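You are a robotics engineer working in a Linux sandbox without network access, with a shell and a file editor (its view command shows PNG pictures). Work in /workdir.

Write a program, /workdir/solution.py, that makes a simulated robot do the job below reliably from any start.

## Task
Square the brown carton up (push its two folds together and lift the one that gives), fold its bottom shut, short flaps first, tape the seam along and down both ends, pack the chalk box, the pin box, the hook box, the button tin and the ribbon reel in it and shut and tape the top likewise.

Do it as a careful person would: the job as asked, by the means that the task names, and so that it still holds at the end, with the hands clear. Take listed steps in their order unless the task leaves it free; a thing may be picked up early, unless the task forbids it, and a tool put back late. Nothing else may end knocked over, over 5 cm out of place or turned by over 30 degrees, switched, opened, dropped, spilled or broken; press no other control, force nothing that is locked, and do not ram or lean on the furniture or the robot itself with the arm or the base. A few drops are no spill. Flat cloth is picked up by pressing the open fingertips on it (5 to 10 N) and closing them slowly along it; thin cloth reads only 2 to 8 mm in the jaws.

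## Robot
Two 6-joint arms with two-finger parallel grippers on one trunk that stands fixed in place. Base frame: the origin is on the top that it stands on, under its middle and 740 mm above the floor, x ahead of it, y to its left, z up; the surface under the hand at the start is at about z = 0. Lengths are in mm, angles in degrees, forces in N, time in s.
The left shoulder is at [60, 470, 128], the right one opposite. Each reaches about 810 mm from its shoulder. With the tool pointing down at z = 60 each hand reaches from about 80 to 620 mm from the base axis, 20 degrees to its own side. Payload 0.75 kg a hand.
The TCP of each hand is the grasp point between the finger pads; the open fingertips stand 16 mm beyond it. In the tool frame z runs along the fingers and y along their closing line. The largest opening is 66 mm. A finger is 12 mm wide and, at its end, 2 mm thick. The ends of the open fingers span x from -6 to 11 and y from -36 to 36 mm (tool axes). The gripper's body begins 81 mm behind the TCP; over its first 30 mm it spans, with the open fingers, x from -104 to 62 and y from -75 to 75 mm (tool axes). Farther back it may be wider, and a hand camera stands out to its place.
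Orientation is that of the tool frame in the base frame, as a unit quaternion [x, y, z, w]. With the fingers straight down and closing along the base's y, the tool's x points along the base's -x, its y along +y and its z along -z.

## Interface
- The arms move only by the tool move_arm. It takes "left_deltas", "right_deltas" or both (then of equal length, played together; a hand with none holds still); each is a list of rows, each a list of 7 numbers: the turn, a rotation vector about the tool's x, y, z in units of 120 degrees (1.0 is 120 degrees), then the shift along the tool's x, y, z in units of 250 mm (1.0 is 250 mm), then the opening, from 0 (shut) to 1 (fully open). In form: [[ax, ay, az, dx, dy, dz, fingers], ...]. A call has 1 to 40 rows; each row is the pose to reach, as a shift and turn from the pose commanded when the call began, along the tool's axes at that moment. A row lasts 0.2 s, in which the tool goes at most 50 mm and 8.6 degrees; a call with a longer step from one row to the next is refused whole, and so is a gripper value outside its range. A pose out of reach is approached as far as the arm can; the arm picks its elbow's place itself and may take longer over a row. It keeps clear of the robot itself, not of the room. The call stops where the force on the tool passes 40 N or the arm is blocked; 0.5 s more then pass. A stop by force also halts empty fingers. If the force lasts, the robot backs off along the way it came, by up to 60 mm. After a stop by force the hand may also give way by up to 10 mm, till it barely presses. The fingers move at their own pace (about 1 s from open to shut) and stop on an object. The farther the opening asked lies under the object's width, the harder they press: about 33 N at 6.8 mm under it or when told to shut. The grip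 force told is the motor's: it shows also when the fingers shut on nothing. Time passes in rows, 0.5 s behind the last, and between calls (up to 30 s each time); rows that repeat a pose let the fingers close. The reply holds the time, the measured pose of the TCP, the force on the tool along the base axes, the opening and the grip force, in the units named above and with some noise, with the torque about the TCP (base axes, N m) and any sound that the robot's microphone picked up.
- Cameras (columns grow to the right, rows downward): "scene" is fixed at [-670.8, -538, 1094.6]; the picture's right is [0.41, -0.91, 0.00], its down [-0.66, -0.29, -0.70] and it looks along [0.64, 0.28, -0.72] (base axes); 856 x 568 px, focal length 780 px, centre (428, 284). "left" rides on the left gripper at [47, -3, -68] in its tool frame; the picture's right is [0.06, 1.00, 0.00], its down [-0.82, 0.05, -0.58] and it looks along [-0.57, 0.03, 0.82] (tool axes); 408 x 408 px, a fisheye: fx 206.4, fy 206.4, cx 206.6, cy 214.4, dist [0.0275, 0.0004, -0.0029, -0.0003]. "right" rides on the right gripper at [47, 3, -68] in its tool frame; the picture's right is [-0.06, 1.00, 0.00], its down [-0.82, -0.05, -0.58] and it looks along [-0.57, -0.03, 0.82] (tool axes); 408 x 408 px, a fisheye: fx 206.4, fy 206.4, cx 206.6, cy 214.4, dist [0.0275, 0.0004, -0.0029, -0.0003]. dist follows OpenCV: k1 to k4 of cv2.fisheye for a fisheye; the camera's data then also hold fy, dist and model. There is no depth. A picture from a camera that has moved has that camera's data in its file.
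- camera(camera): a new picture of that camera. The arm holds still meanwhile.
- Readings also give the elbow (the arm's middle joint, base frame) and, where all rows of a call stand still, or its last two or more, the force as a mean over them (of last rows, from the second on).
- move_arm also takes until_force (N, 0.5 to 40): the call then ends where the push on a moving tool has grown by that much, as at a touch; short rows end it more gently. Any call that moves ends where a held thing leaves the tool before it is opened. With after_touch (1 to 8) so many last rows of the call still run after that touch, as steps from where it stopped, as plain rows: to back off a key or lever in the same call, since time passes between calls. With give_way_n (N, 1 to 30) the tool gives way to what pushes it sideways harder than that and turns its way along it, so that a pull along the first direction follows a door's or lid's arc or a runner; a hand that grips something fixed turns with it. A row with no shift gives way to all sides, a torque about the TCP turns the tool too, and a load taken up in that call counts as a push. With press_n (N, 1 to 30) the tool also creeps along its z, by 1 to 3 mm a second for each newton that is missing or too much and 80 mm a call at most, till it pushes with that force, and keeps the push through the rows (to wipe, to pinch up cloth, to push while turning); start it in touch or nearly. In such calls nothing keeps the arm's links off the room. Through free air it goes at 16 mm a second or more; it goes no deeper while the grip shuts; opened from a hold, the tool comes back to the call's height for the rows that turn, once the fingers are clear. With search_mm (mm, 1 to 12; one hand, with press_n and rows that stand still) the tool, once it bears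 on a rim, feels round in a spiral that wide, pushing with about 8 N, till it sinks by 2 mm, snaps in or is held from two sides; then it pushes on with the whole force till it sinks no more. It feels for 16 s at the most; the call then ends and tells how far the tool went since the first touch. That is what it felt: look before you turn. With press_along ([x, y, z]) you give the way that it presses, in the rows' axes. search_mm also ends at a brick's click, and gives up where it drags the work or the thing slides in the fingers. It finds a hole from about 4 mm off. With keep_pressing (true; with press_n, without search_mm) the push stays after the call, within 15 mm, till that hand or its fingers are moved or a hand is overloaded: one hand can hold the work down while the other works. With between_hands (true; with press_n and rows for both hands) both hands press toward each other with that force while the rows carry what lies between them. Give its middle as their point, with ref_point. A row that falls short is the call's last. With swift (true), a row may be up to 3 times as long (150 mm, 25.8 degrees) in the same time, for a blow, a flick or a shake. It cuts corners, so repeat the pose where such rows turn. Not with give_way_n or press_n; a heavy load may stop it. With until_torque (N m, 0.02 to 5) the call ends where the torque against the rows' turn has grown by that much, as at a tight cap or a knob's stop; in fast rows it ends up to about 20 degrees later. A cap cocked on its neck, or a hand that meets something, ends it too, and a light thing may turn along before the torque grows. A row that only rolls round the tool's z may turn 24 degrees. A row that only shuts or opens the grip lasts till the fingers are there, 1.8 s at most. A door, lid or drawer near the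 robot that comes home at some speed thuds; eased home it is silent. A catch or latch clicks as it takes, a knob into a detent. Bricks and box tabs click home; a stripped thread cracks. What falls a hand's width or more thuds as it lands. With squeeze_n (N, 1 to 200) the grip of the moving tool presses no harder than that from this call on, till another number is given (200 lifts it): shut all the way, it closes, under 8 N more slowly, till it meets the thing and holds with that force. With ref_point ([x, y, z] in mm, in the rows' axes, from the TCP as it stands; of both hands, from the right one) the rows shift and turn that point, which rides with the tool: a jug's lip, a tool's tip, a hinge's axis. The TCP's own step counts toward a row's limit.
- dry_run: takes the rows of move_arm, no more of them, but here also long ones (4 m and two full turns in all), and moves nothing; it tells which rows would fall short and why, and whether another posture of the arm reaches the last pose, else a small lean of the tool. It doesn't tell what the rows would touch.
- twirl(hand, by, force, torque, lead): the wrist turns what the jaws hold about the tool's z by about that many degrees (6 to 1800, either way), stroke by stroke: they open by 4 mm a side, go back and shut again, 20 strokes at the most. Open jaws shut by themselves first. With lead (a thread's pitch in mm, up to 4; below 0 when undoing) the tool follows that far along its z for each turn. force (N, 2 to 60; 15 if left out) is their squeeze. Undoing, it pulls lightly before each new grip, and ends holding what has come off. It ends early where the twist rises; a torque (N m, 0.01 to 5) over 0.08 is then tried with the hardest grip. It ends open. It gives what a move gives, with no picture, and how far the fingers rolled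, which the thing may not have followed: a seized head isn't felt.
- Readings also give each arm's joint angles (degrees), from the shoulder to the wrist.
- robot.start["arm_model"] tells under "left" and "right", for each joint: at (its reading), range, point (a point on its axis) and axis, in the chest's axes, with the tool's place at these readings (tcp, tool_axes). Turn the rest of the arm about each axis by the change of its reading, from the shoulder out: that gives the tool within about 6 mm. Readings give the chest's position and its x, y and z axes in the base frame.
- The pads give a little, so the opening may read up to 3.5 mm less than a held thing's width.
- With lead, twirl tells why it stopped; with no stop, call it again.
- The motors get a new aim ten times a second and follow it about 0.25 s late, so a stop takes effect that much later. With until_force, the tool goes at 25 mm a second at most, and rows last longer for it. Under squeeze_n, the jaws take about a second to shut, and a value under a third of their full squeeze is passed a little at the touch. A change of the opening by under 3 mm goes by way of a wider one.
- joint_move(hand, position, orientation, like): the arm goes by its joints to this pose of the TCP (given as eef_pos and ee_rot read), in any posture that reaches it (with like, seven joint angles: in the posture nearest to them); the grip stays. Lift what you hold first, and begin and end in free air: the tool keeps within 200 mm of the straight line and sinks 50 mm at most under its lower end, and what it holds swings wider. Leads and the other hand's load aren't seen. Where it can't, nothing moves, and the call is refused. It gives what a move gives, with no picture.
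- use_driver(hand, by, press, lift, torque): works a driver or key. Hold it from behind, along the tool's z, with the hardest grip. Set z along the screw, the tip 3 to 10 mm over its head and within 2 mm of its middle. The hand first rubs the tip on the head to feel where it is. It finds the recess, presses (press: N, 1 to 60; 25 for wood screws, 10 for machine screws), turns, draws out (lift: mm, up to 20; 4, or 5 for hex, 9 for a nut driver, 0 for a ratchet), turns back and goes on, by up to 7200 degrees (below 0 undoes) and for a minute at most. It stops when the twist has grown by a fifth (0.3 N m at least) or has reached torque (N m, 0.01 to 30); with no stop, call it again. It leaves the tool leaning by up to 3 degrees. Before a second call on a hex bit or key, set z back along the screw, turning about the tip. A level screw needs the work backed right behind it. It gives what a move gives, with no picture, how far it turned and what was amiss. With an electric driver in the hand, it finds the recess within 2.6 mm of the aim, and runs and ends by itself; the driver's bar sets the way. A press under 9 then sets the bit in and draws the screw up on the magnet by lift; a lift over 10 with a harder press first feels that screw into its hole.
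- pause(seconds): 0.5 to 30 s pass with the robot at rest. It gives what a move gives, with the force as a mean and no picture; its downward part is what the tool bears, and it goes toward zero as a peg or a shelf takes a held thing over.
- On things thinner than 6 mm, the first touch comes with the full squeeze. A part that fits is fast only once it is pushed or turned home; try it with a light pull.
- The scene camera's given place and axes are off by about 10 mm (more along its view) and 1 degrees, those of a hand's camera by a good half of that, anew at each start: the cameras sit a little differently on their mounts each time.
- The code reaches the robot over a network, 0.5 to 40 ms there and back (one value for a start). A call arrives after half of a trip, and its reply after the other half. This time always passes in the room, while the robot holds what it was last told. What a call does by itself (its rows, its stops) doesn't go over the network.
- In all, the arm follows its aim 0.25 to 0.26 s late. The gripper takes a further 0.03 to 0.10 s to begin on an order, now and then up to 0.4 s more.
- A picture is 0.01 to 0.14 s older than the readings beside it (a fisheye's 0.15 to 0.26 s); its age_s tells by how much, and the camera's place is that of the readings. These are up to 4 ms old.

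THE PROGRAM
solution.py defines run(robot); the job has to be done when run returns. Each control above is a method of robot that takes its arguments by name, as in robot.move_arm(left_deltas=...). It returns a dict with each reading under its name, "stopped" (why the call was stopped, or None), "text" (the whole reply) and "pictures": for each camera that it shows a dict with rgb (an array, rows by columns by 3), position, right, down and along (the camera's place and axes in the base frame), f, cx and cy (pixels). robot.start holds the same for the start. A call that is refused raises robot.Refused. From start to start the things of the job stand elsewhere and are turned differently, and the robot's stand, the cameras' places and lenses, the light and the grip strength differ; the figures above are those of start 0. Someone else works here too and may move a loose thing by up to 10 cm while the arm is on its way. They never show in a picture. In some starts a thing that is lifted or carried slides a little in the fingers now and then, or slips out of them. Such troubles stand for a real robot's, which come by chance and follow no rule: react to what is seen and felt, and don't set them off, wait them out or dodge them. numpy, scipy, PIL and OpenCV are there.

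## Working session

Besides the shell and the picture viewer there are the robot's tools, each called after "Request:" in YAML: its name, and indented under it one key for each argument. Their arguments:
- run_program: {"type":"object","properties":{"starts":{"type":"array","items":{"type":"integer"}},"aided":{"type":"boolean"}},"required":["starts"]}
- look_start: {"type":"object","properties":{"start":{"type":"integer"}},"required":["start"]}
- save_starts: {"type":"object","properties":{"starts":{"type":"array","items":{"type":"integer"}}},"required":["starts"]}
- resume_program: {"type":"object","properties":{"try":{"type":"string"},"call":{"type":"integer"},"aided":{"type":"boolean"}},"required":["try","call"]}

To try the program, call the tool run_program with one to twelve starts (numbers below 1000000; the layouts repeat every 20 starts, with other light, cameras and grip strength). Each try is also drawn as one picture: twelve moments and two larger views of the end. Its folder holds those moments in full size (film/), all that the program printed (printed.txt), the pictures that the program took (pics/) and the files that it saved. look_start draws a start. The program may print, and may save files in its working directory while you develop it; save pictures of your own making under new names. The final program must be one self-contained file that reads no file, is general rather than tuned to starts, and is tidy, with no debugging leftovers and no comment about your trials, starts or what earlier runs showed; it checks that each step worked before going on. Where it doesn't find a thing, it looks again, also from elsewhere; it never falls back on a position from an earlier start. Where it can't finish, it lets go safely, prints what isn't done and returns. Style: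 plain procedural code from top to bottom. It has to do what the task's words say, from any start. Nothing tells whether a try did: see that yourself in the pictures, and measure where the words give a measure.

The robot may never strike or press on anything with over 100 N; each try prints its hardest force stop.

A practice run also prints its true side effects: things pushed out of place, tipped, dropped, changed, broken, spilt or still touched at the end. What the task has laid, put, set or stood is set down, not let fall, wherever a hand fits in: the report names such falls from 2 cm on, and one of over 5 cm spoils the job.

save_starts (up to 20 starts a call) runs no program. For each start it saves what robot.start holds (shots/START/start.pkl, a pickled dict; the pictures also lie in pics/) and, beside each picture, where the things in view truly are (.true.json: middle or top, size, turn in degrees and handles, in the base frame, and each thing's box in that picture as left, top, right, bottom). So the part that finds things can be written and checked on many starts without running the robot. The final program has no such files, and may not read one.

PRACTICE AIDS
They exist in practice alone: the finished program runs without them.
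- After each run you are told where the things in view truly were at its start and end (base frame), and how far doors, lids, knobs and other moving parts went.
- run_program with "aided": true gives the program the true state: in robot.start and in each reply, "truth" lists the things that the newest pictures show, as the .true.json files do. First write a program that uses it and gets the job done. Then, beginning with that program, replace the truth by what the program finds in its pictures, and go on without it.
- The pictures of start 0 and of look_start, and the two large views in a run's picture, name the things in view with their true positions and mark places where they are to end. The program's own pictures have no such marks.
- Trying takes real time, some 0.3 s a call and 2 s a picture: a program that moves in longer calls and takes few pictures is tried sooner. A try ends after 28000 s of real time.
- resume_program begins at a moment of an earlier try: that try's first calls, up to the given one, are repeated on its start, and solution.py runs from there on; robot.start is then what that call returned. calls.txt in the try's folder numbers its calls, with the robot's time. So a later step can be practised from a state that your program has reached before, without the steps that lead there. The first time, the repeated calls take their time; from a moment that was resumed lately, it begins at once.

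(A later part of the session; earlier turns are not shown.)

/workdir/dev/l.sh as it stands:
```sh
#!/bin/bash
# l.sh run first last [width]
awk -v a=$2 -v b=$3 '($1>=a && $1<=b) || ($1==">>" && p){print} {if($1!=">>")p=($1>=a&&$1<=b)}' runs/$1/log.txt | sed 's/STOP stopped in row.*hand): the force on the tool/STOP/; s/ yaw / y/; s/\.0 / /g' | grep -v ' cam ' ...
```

View /tmp/s.png

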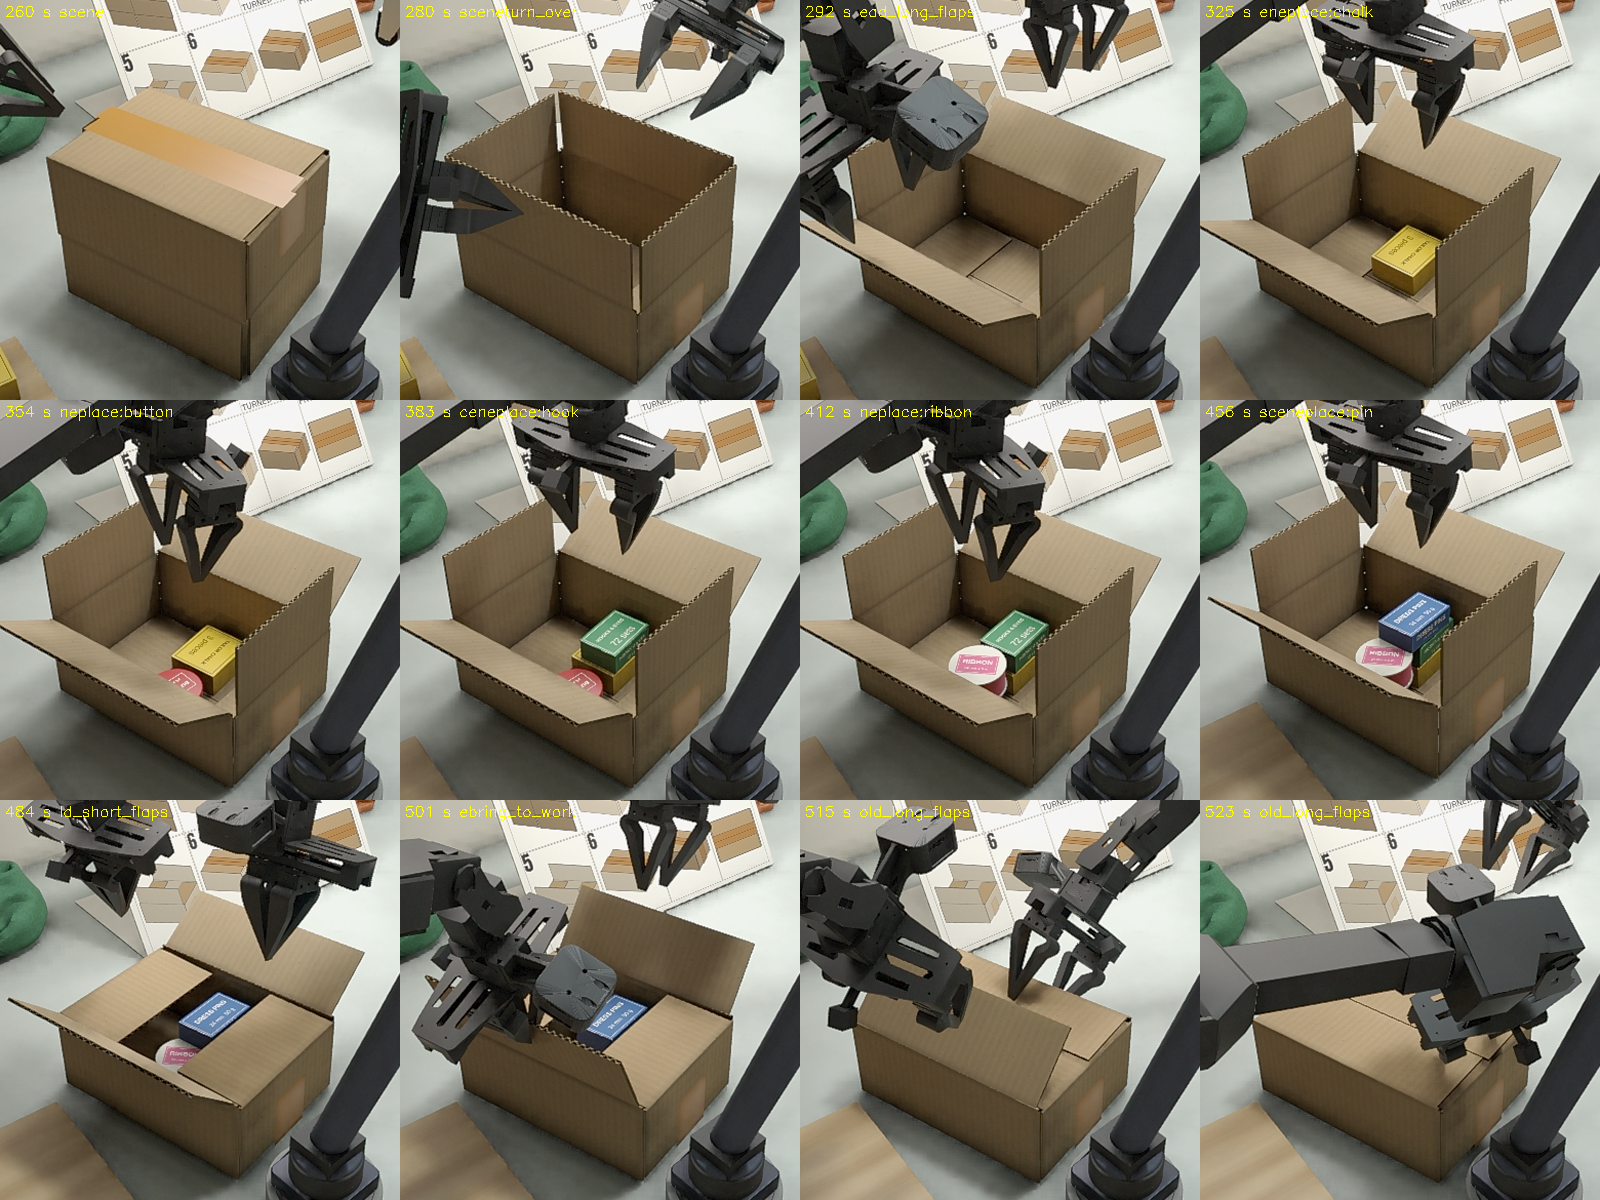

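```bash
cd /workdir && dev/l.sh 065_start38 305 325 150 | grep -v '^>>'; dev/l.sh 065_start38 417 456 170 | grep -v '^>>' | sed 's/bB=90//; s/fB=90//; s/v 0,0,100//';  dev/l.sh 065_start38 272 280 200; grep -l "left the tool" runs/*/log.txt; grep -B6 -A2 "left the tool" runs/055_start*/log.txt | cut -c1-200
```

```text
305 pick:chalk t572 l 245,185,193 e 0,0,-7 F 1,-3,2 w66 | in 198,-17,8 y12 bB=90 fB=90 fT=-58 rB=90  
306 pick:chalk t574 l 216,210,79 e 0,0,-2 F 0,-1,1 w66 | in 198,-17,8 y12 bB=90 fB=90 fT=-58 lB=90 rB=90  
307 pick:chalk t575 l 216,210,79 e 0,0,-2 F 0,0,0 w66 | in 198,-17,8 y12 bB=90 fB=90 fT=-58 lB=90 rB=90  
309 pick:chalk t576 l 216,209,67 e -1,-1,1 F 0,-1,1 w66 | in 198,-17,8 y12 bB=90 fB=90 fT=-58 lB=90 rB=90  
310 pick:chalk t577 l 216,210,66 e 0,0,0 F 1,-1,1 w66 | in 198,-17,8 y12 bB=90 fB=90 fT=-58 lB=90 rB=90  
311 pick:chalk t581 l 217,210,31 e 1,-1,15 F 2,-1,2 w66 | in 198,-17,8 y12 bB=90 fB=90 fT=-58 lB=90 rB=90 STOP changed 
312 pick:chalk t582 l 216,210,31 e -1,1,-3 F 0,-1,-1 w66 | in 198,-17,8 y12 bB=90 fB=90 fT=-58 lB=90 rB=90  
313 pick:chalk t584 l 217,211,31 e -1,2,-3 F 0,0,0 w54 | in 198,-17,8 y12 bB=90 fB=90 fT=-58 lB=90 rB=90  
314 pick:chalk t585 l 216,213,72 e -1,4,-6 F 0,0,-3 w54 | in 198,-17,8 y12 bB=90 fB=90 fT=-58 lB=90 rB=90  
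315 place:chalk t586 l 244,186,198 e -1,1,-7 F 0,0,-2 w54 | in 198,-17,8 y12 bB=90 fB=90 fT=-58 rB=90  
316 place:chalk t590 l 199,-32,203 e -1,3,-2 F -1,5,-3 w54 | c 196,-18,47 y11 v 0,0,100 bB=90 bT=-58 fB=90 fT=-58 lW=92  
317 place:chalk t591 l 199,-36,115 e -1,2,-15 F 2,-5,-1 w54 | c 196,-18,47 y11 v 0,0,100 bB=90 bT=-58 fB=90 fT=-58 lW=92  
318 place:chalk t592 l 199,-37,126 e -1,2,-4 F 0,0,-2 w54 | c 196,-18,47 y11 v 0,0,100 bB=90 bT=-58 fB=90 fT=-58 lW=92  
319 place:chalk t594 l 200,-46,51 e -1,-3,5 F 2,-4,-2 w54 | c 195,-18,47 y11 v 0,0,100 bB=90 bT=-58 fB=90 lB=90 lW=92 rB=90  
320 place:chalk t595 l 203,-44,49 e 1,0,2 F 1,-2,-1 w54 | c 195,-18,47 y11 v 0,0,100 bB=90 bT=-58 fB=90 lB=90 lW=92 rB=90  
321 place:chalk t598 l 204,-47,23 e 2,-3,17 F 1,-2,1 w54 | c 195,-18,47 y11 v 0,0,100 bB=90 bT=-58 fB=90 lB=90 lW=92 rB=90 STOP changed  
322 place:chalk t598 l 203,-46,23 e 0,1,-1 F 0,-3,2 w54 | c 195,-17,47 y11 v 0,0,100 bB=90 bT=-58 fB=90 lB=90 lW=92 rB=90  
323 place:chalk t600 l 203,-45,23 e -1,2,-1 F 1,-2,-1 w66 | c 198,-17,47 y12 v 0,0,100 bB=90 bT=-58 fB=90 lB=90 lW=92 rB=90  
324 place:chalk t603 l 199,-29,207 e -1,6,2 F -1,5,-2 w66 | c 198,-15,47 y11 v 0,0,100 bB=90 bT=-58 fB=90 fT=-58 lW=92  
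417 drag t775 l 132,263,100 e 0,1,3 F 1,-3,0 w62 | B 134,266 174 c 199,-15,47 y12   fT=-58 lB=90 lW=92 rB=90  
418 drag t776 l 132,262,53 e 0,0,5 F 0,-1,1 w62 | B 134,266 174 c 199,-15,47 y12   fT=-58 lB=90 lW=92 rB=90  
419 drag t777 l 132,265,46 e 0,2,-2 F 0,1,0 w62 | B 134,266 174 c 199,-15,47 y12   fT=-58 lB=90 lW=92 rB=90  
420 drag t780 l 133,262,28 e 1,-1,26 F 0,-2,2 w62 | B 134,266 174 c 199,-15,47 y12   fT=-58 lB=90 lW=92 rB=90 STOP changed 
421 drag t781 l 133,262,28 e 1,-1,3 F 2,-3,9 w62 | B 134,266 174 c 199,-15,47 y12   fT=-58 lB=90 lW=92 rB=90  
422 drag t782 l 133,261,28 e 1,-1,5 F 0,0,19 w62 | B 134,266 174 c 199,-15,47 y12   fT=-58 lB=90 lW=92 rB=90  
423 drag t783 l 136,243,28 e -2,7,5 F -2,10,21 w62 | B 137,248 174 c 199,-15,47 y12    fT=-58 lB=90 lW=92 rB=90  
424 drag t784 l 145,209,28 e -1,5,3 F -3,8,17 w62 | B 145,212 175 c 204,-25,48 y11 v 1,-1,100   fT=-45 lB=90 lW=92 rB=90  
425 drag t785 l 145,209,28 e -1,4,3 F -3,7,15 w62 | B 145,212 175 c 204,-26,48 y11 v 1,-1,100   fT=-45 lB=90 lW=92 rB=90  
426 drag t786 l 145,208,28 e -1,4,3 F -2,8,16 w62 | B 145,212 175 c 204,-26,48 y11 v 1,-1,100   fT=-45 lB=90 lW=92 rB=90  
427 drag t787 l 144,213,91 e -1,5,-7 F 1,0,-2 w62 | B 145,212 175 c 204,-26,47 y12   fT=-45 lB=90 lW=92 rB=90  
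428 see_goods t789 l 160,161,292 e -2,0,-4 F -1,3,-2 w66 | B 145,212 175 c 204,-26,47 y12  bT=-57  fT=-45 lW=92  
430 see_goods t792 l 228,207,284 e 1,-3,-5 F 2,-4,2 w66 | B 145,212 175 in 206,-25,8 y12 bT=-57  fT=-45  
432 see_item:pin t796 l 63,191,217 e 1,-3,-1 F 0,-2,1 w66 | c 204,-26,48 y12  bT=-57  fT=-45 lB=90 lW=92  
434 see_item:pin t799 l 117,212,215 e 1,-2,-2 F 1,-3,0 w66 | c 204,-26,47 y12  bT=-57  fT=-45 lB=90 lW=92  
436 pick:pin t802 l 244,188,196 e -1,3,-4 F -3,2,0 w60 | in 206,-25,8 y12 bT=-57  fT=-45 rB=90  
437 pick:pin t805 l 65,271,80 e 1,3,-1 F 1,-2,0 w60 | c 204,-27,48 y11  bT=-57  fT=-45 lB=90 lW=92  
438 pick:pin t806 l 64,269,81 e 0,1,0 F 1,-1,-1 w60 | c 204,-27,48 y11  bT=-57  fT=-45 lB=90 lW=92  
440 pick:pin t807 l 64,266,69 e 0,-2,3 F 1,1,2 w60 | c 204,-27,48 y11  bT=-57  fT=-45 lB=90 lW=92  
441 pick:pin t808 l 63,268,66 e -1,-1,0 F 0,0,2 w60 | c 204,-27,48 y11  bT=-57  fT=-45 lB=90 lW=92  
442 pick:pin t813 l 64,267,31 e 0,-2,15 F 0,0,1 w60 | c 204,-27,48 y11  bT=-57  fT=-45 lB=90 lW=92 STOP changed 
443 pick:pin t814 l 63,268,31 e -1,2,-2 F 0,-2,-1 w60 | c 204,-27,48 y11  bT=-57  fT=-45 lB=90 lW=92  
444 pick:pin t816 l 63,269,32 e -1,2,-2 F 0,0,0 w41 | c 204,-27,48 y11  bT=-57  fT=-45 lB=90 lW=92  
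445 pick:pin t818 l 61,271,75 e -3,5,-4 F -1,1,-2 w41 | c 204,-27,48 y11  bT=-57  fT=-45 lB=90 lW=92  
446 place:pin t820 l 243,186,200 e -2,1,-5 F -3,1,-2 w41 | in 206,-25,8 y12 bT=-57  fT=-45 rB=90  
447 place:pin t824 l 199,-32,199 e 0,3,-6 F -2,7,-3 w41 | c 204,-26,47 y11   bT=-57  fT=-45 lW=92  
448 place:pin t825 l 200,-37,110 e 0,2,-20 F 2,-6,-1 w41 | c 204,-26,47 y11   bT=-57  fT=-45 lB=90 lW=92  
449 place:pin t826 l 200,-37,132 e 0,1,2 F 1,-4,-1 w41 | c 204,-26,47 y11   bT=-57  fT=-45 lB=90 lW=92  
450 place:pin t828 l 200,-43,102 e -2,0,2 F 1,-5,-1 w41 | c 204,-26,47 y11   bT=-57  fT=-45 lB=90 lW=92  
451 place:pin t828 l 201,-43,101 e 0,1,1 F 2,-4,-2 w41 | c 204,-26,47 y11   bT=-57  fT=-45 lB=90 lW=92  
452 place:pin t831 l 203,-47,80 e 1,-4,20 F -1,0,3 w41 | c 203,-26,47 y12   bT=-57  lB=90 lW=92 rB=90 STOP changed  
453 place:pin t832 l 203,-47,80 e 0,0,-1 F 0,2,1 w41 | c 203,-26,47 y12   bT=-57  lB=90 lW=92 rB=90  
454 place:pin t834 l 202,-47,80 e 0,1,-1 F 1,0,0 w56 | c 203,-26,47 y12   bT=-57  lB=90 lW=92 rB=90  
455 place:pin t836 l 199,-29,205 e 0,6,0 F -1,5,-2 w56 | c 204,-26,47 y11   bT=-57  fT=-45 lW=92  
272 turn_over t502 l 181,93,191 e 3,2,-8 F 2,-2,-1 w0 | r 238,-138,199 e 3,-2,1 F 0,0,1 w66 | c 204,-22,122 y16 v 0,0,-100 bB=90 fB=90 lB=90 lW=92 rB=90  
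273 turn_over t503 l 181,89,104 e 0,4,-4 F 0,3,1 w0 | r 236,-134,108 e 2,-5,-1 F -1,-1,1 w66 | c 204,-22,122 y16 v 0,0,-100 bB=90 fB=90 lB=90 lW=92 rB=90  
274 turn_over t504 l 180,84,105 e 0,0,-4 F 0,2,-2 w0 | r 232,-129,107 e -1,0,-2 F -2,-2,0 w66 | c 204,-22,122 y16 v 0,0,-100 bB=90 fB=90 lB=90 lW=92 rB=90  
275 turn_over t506 l 187,67,109 e 0,4,0 F -6,26,10 w0 | r 232,-116,106 e 5,-9,-3 F -4,-25,9 w66 | c 207,-24,121 y17 v 0,0,-100 bB=90 fB=90 lB=90 lW=92 rB=90  
276 turn_over t514 l 174,65,105 e 3,0,-2 F -1,14,2 w0 | r 224,-113,103 e 15,-7,-3 F 3,-14,0 w66 | c 201,-24,76 y13 v 18,4,98 bB=90 fB=90 lB=90 lW=92 rB=90  
277 turn_over t516 l 174,64,76 e 2,0,-1 F -2,12,3 w0 | r 224,-113,73 e 16,-8,-4 F 3,-12,1 w66 | c 204,-24,49 y13 v 1,1,100 bB=90 fB=90 lB=90 lW=92 rB=90  
278 turn_over t518 l 167,87,77 e 3,-5,-4 F 2,-2,-2 w0 | r 218,-128,76 e 2,4,-4 F 1,2,-2 w66 | c 199,-20,47 y12 v 0,0,100 bB=90 fB=90 lB=90 lW=92 rB=90  
279 turn_over t519 l 164,100,189 e 3,-2,-9 F -1,0,0 w0 | r 217,-139,188 e -1,2,-10 F 0,1,-2 w66 | c 199,-20,47 y12 v 0,0,100 bB=90 fB=90 lB=90 lW=92  
>> 272-280 turn_over t519 c 199,-20,47 y12 v 0,0,100 bB=90 fB=90 lB=90 lW=92
runs/055_start0/log.txt
runs/055_start0/log.txt-6  t12 r 259,-12,68 e 1,-1,-2 F 1,1,0 w66 | in 117,-301,79 yaw -89.0 lW=2  
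runs/055_start0/log.txt-7  cam right in 117,-301,79 yaw -89.0 lW=2
runs/055_start0/log.txt-8  t14 r 259,-11,30 e 1,0,0 F -1,-3,2 w66 | in 117,-301,79 yaw -89.0 lW=2  
runs/055_start0/log.txt-9  t15 r 259,-11,30 e 1,0,0 F 0,-1,3 w66 | in 117,-301,79 yaw -89.0 lW=2  
runs/055_start0/log.txt-10  t17 r 258,-11,30 e 0,0,0 F 1,1,5 w44 | in 117,-301,79 yaw -89.0 lW=2  
runs/055_start0/log.txt-11  cam right in 117,-301,79 yaw -89.0 lW=2
runs/055_start0/log.txt:12  t19 r 258,-11,207 e 0,0,-23 F 1,2,2 w0 | in 117,-301,79 yaw -89.0 lW=2 STOP stopped in row 7 (right hand): the held thing left the tool; 
runs/055_start0/log.txt->> Traceback (most recent call last):
runs/055_start0/log.txt-  File "solution.py", line 1282, in run
--
runs/055_start0/log.txt-  File "solution.py", line 236, in nudge
runs/055_start0/log.txt-    return move(**{hand: shifted(rig.aim[hand], shift)}, **options)
runs/055_start0/log.txt-  File "solution.py", line 208, in move
runs/055_start0/log.txt-    return play(in_steps(ways, mm, deg), **options)
runs/055_start0/log.txt-  File "solution.py", line 189, in play
runs/055_start0/log.txt-    raise Trouble('the arm was stopped: ' + stopped)
runs/055_start0/log.txt:<run_path>.Trouble: the arm was stopped: stopped in row 7 (right hand): the held thing left the tool; the commanded pose is now the measured one
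runs/055_start0/log.txt-
```

```bash
cd /workdir && wc -l src/*.py dev/w.py && cat src/p1.py
```

```text
  338 src/p1.py
  469 src/p2.py
  706 src/p3.py
  161 dev/w.py
 1674 total
"""Squares the brown carton up, tapes its bottom, packs the five trimmings and tapes its top.

Lengths are in mm, angles in degrees, forces in N. A Pose is a point and a rotation matrix in the base frame.
For the carton, a runs along the seam (away from the robot) and b across it (to the left).
"""
import re
from collections import namedtuple
from itertools import combinations
from types import SimpleNamespace

import cv2
import numpy as np
from scipy.spatial.transform import Rotation

X, Y, Z = np.eye(3)
LEFT, RIGHT = 'left', 'right'
Pose = namedtuple('Pose', 'p R')
rig = SimpleNamespace()  # the robot, its last reading, its errors, and what each hand was last told


class Trouble(Exception):
    """A step did not work."""


# ---------------------------------------------------------------- geometry

def sin(angle):
    return np.sin(np.radians(angle))


def cos(angle):
    return np.cos(np.radians(angle))


def tan(angle):
    return np.tan(np.radians(angle))


def unit(vector):
    return np.asarray(vector, float) / np.linalg.norm(vector)


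def level(vector):
    return np.array([vector[0], vector[1], 0.])


def heading(vector):
    return np.degrees(np.arctan2(vector[1], vector[0]))


def wrapped(angle, period=360):
    return (angle + period / 2) % period - period / 2


def turn_by(vector):
    return cv2.Rodrigues(np.radians(vector))[0]


def turn(axis, angle):
    return turn_by(unit(axis) * angle)


def turn_vector(R):
    return np.degrees(Rotation.from_matrix(R).as_rotvec())


def placed(x, y, yaw):
    return Pose(np.array([x, y, 0.]), turn(Z, yaw))


def yaw_of(pose):
    return heading(pose.R[:, 0])


def alike(pose, other):
    """A pose turned by half turns so that it lies as the other does."""
    return placed(*pose.p[:2], yaw_of(other) + wrapped(yaw_of(pose) - yaw_of(other), 180))


def local(pose, x=0., y=0., z=0.):
    return pose.p + pose.R @ [x, y, z]


def shifted(pose, shift):
    return Pose(pose.p + shift, pose.R)


def chained(first, *others):
    """Each pose taken in the frame of the one before."""
    for pose in others:
        first = Pose(local(first, *pose.p), first.R @ pose.R)
    return first


def inverse(pose):
    return Pose(-pose.R.T @ pose.p, pose.R.T)


def between(start, end, share):
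    return Pose(start.p + (end.p - start.p) * share, start.R @ turn_by(turn_vector(start.R.T @ end.R) * share))


def apart(one, other):
    """Distance and angle between two poses."""
    return np.linalg.norm(one.p - other.p), np.linalg.norm(turn_vector(one.R.T @ other.R))


def pointing(fingers, camera_side):
    """Tool orientation with the fingers along one direction and the camera towards another."""
    z = unit(fingers)
    x = unit(camera_side - z * (camera_side @ z))
    return np.column_stack([x, np.cross(z, x), z])


def slanted(toward, angle, camera_side):
    """Fingers down, but slanted by an angle towards a level direction."""
    return pointing(unit(toward) * sin(angle) - Z * cos(angle), camera_side)


def tips_at(point, R):
    return Pose(point - R[:, 2] * 16, R)


DOWN = pointing(-Z, -X)

# ---------------------------------------------------------------- the arms

SHOULDER = {LEFT: np.array([60., 470., 128.]), RIGHT: np.array([60., -470., 128.])}
MIRROR = {LEFT: -1, RIGHT: 1}
UPPER_ARM, FOREARM, HAND_LENGTH = np.array([60., 0., 300.]), 300., 199.7
JOINT_MIN = np.array([-175., -104., 2., -175., -105., -175.])
JOINT_MAX = np.array([175., 70., 178., 175., 126., 175.])
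HAND_CORNERS = np.array([(-104, y, -81) for y in (-21, 21)] + [(62, y, -53) for y in (-15, 15)]
                        + [(x, y, z) for x in (-18, 18) for y in (-75, 75) for z in (-81, -111)], float)
FULL_OPENING = 66.
PAST_SHOULDER = Pose(np.array([335., -470., 390.]), slanted(X, 12, -X))  # clear of the leaflet, and the held gun of the arm


def joints_for(hand, pose):
    """The six joint angles for a tool pose; those of a stretched arm if it is too far."""
    wrist = pose.p - pose.R[:, 2] * HAND_LENGTH - SHOULDER[hand]
    upper = np.linalg.norm(UPPER_ARM)
    span = min(np.linalg.norm(wrist), upper + FOREARM - 0.01)
    azimuth, polar = heading(wrist), np.degrees(np.arccos(unit(wrist)[2]))
    at_shoulder = np.degrees(np.arccos((upper ** 2 + span ** 2 - FOREARM ** 2) / (2 * upper * span)))
    at_wrist = np.degrees(np.arccos((FOREARM ** 2 + span ** 2 - upper ** 2) / (2 * FOREARM * span)))
    lift = polar - at_shoulder - np.degrees(np.arctan2(UPPER_ARM[0], UPPER_ARM[2]))
    M = (turn(Z, azimuth) @ turn(Y, polar + at_wrist)).T @ pose.R
    side = MIRROR[hand]
    return np.array([side * azimuth, lift, polar + at_wrist - lift, side * heading(M[:, 2]),
                     np.degrees(np.arccos(np.clip(M[2, 2], -1, 1))), side * heading([-M[2, 0], M[2, 1]])])


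def pose_for(hand, q):
    side = MIRROR[hand]
    upper = turn(Z, side * q[0]) @ turn(Y, q[1])
    fore = upper @ turn(Y, q[2])
    R = fore @ turn(Z, side * q[3]) @ turn(Y, q[4]) @ turn(Z, side * q[5])
    return Pose(SHOULDER[hand] + upper @ UPPER_ARM + fore[:, 2] * FOREARM + R[:, 2] * HAND_LENGTH, R)


def joint_room(hand, pose):
    """Degrees left to the nearest joint limit, to a stretched arm, or till the left upper arm leans back to the wall."""
    q = joints_for(hand, pose)
    return min((q - JOINT_MIN).min(), (JOINT_MAX - q).min(), q[2] - 25, q[1] + 18 if hand == LEFT else np.inf)


def base_room(hand, pose):
    """How much nearer to the arm's own base the hand may come."""
    return np.linalg.norm((pose.p + HAND_CORNERS @ pose.R.T - SHOULDER[hand])[:, :2], axis=1).min() - 112


def softness(hand, point):
    """Millimetres that the arm gives upwards for each newton."""
    return np.clip((np.linalg.norm(level(point - SHOULDER[hand])) - 90) / 330, 0.2, 1.2)


def bent(hand, pose, offsets):
    """Where the tool gets to from a pose if the joints turn on by these angles."""
    q = joints_for(hand, pose)
    old, new = pose_for(hand, q), pose_for(hand, q + offsets)
    return Pose(pose.p + new.p - old.p, new.R)


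def pose_of(hand):
    """Where the tool truly is: its reading, corrected for the joints' errors."""
    read = Pose(np.array(rig.reading[hand + '_eef_pos'], float), Rotation.from_quat(rig.reading[hand + '_ee_rot']).as_matrix())
    return bent(hand, read, rig.error[hand][:6])


def tips_of(hand):
    return local(pose_of(hand), z=16)


def force_on(hand):
    return np.array(rig.reading[hand + '_contact_force'], float)


def width_of(hand):
    return rig.reading[hand + '_width']


def camera_pose(shot):
    axes = np.column_stack([shot['right'], shot['down'], shot['along']])
    return Pose(np.array(shot['position'], float), Rotation.from_matrix(axes).as_matrix())


def connect(robot):
    rig.robot, rig.reading = robot, robot.start
    rig.error = {hand: np.zeros(12) for hand in SHOULDER}  # of the six joints, then of the camera's turn and place
    rig.aim = {hand: pose_of(hand) for hand in SHOULDER}
    rig.opening = {hand: FULL_OPENING for hand in SHOULDER}
    rig.mount, rig.heard = {}, []
    for hand, tool in rig.aim.items():
        camera = camera_pose(robot.start['pictures'][hand])
        rig.mount[hand] = Pose(tool.R.T @ (camera.p - tool.p), tool.R.T @ camera.R)


def rows_for(hand, path):
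    (p0, R0), *told = [bent(hand, pose, -rig.error[hand][:6]) for pose in [rig.aim[hand]] + path]
    opening = min(1., rig.opening[hand] / FULL_OPENING)
    return [[*map(float, turn_vector(R0.T @ R) / 120), *map(float, R0.T @ (p - p0) / 250), float(opening)] for p, R in told]


def play(paths, hold=0, may_stop=False, **options):
    """Sends one pose a row to each hand. Tells whether it ran to its end; an unforeseen stop is Trouble.

    After any stop, both arms aim at where they stand."""
    count = max(len(path) for path in paths.values()) + hold
    paths = {hand: (path + path[-1:] * count)[:count] for hand, path in paths.items()}
    while all(paths.values()):
        lead_in = in_steps({hand: [rig.aim[hand], path[0]] for hand, path in paths.items()}, 45, 8)
        rows = {}
        for hand in paths:
            path = lead_in[hand] + paths[hand][1:]
            rows[hand + '_deltas'] = rows_for(hand, path[:40])
            rig.aim[hand], paths[hand] = path[:40][-1], path[40:]
        rig.reading = rig.robot.move_arm(**rows, **options)
        stopped = rig.reading['stopped']
        rig.heard += [sound for line in rig.reading['text'].splitlines() if line.startswith('heard') for sound in re.findall(r'\w+', line)]
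        for hand in SHOULDER:
            if stopped or hand + ' hand out of reach' in rig.reading['text']:
                rig.aim[hand] = pose_of(hand)
        if stopped and (may_stop or 'until_force' in options):
            return False
        if stopped:
            raise Trouble('the arm was stopped: ' + stopped)
    return True


def in_steps(ways, mm, deg):
    """Divides the hands' ways, each a list of poses, into common steps of at most mm and deg."""
    paths = {hand: [] for hand in ways}
    for leg in range(min(len(way) for way in ways.values()) - 1):
        lengths = np.array([apart(way[leg], way[leg + 1]) for way in ways.values()])
        count = max(1, int(np.ceil((lengths / [mm, deg]).max())))
        for hand, way in ways.items():
            paths[hand] += [between(way[leg], way[leg + 1], (row + 1) / count) for row in range(count)]
    return paths


def move(left=None, right=None, mm=30., deg=7., **options):
    """Straight lines through a pose or a list of poses for each hand."""
    ways = {hand: [rig.aim[hand]] + (goal if isinstance(goal, list) else [goal])
            for hand, goal in ((LEFT, left), (RIGHT, right)) if goal is not None}
    return play(in_steps(ways, mm, deg), **options)


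def joint_path(hand, start, goal):
    first, last = joints_for(hand, start), joints_for(hand, goal)
    if last[2] < 13:
        raise Trouble('a place is out of reach')
    fine = [start] + [pose_for(hand, q) for q in np.linspace(first, last, 21)[1:]]
    count = int(np.ceil(20 * (np.array([apart(*pair) for pair in zip(fine, fine[1:])]) / [40, 7.5]).max())) + 1
    return [pose_for(hand, q) for q in np.linspace(first, last, count + 1)[1:]]


def swing(left=None, right=None, **options):
    """Goes by the joints, so that the wrist never meets its limit. The right hand passes its shoulder high up."""
    paths = {}
    if left is not None:
        paths[LEFT] = joint_path(LEFT, rig.aim[LEFT], left)
    if right is not None:
        stops = [rig.aim[RIGHT], right]
        if (stops[0].p[1] - PAST_SHOULDER.p[1]) * (right.p[1] - PAST_SHOULDER.p[1]) < -2500:
            stops.insert(1, PAST_SHOULDER)
        paths[RIGHT] = [pose for leg in zip(stops, stops[1:]) for pose in joint_path(RIGHT, *leg)]
    return play(paths, **options)


def nudge(hand, shift, **options):
    return move(**{hand: shifted(rig.aim[hand], shift)}, **options)


def settle(*hands):
    """Takes up what the soft joints lag behind their aim."""
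    goals = {hand: rig.aim[hand] for hand in hands}
    rig.aim.update({hand: pose_of(hand) for hand in hands})
    move(**goals, hold=1)


def follow(left=None, right=None, mm=12., deg=7., most=22.):
    """Like move, but step by step, aiming beyond each pose by as much as a load holds the soft arm back."""
    ways = {hand: [rig.aim[hand]] + way for hand, way in ((LEFT, left), (RIGHT, right)) if way}
    lead = {hand: np.zeros(3) for hand in ways}
    for poses in zip(*in_steps(ways, mm, deg).values()):
        move(**{hand: shifted(pose, lead[hand]) for hand, pose in zip(ways, poses)}, mm=10)
        for hand, pose in zip(ways, poses):
            lead[hand] += 0.6 * (pose.p - pose_of(hand).p)
            lead[hand] *= most / max(most, np.linalg.norm(lead[hand]))


def touch(hand, direction, distance):
    """Feels along a direction; tells whether it met something."""
    goal = shifted(rig.aim[hand], unit(direction) * distance)
    met = not move(**{hand: goal}, mm=min(5, 5 * softness(hand, goal.p)), until_force=4)
    rig.aim[hand] = Pose(rig.aim[hand].p, goal.R)
    return met


def press_down(hand, force):
    """Lowers a hand that is at most a little above something till it bears on it; tells whether it does."""
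    for _ in range(8):
        missing = force - force_on(hand)[2]
        if missing < 1:
            return True
        nudge(hand, -Z * np.clip(missing * 0.6, 3, 7), mm=7)
    return False


def set_jaws(hand, opening, **options):
    rig.opening[hand] = opening
    play({hand: [rig.aim[hand]]}, hold=5, **options)


def wait(seconds):
    rig.reading = rig.robot.pause(seconds=seconds)
```

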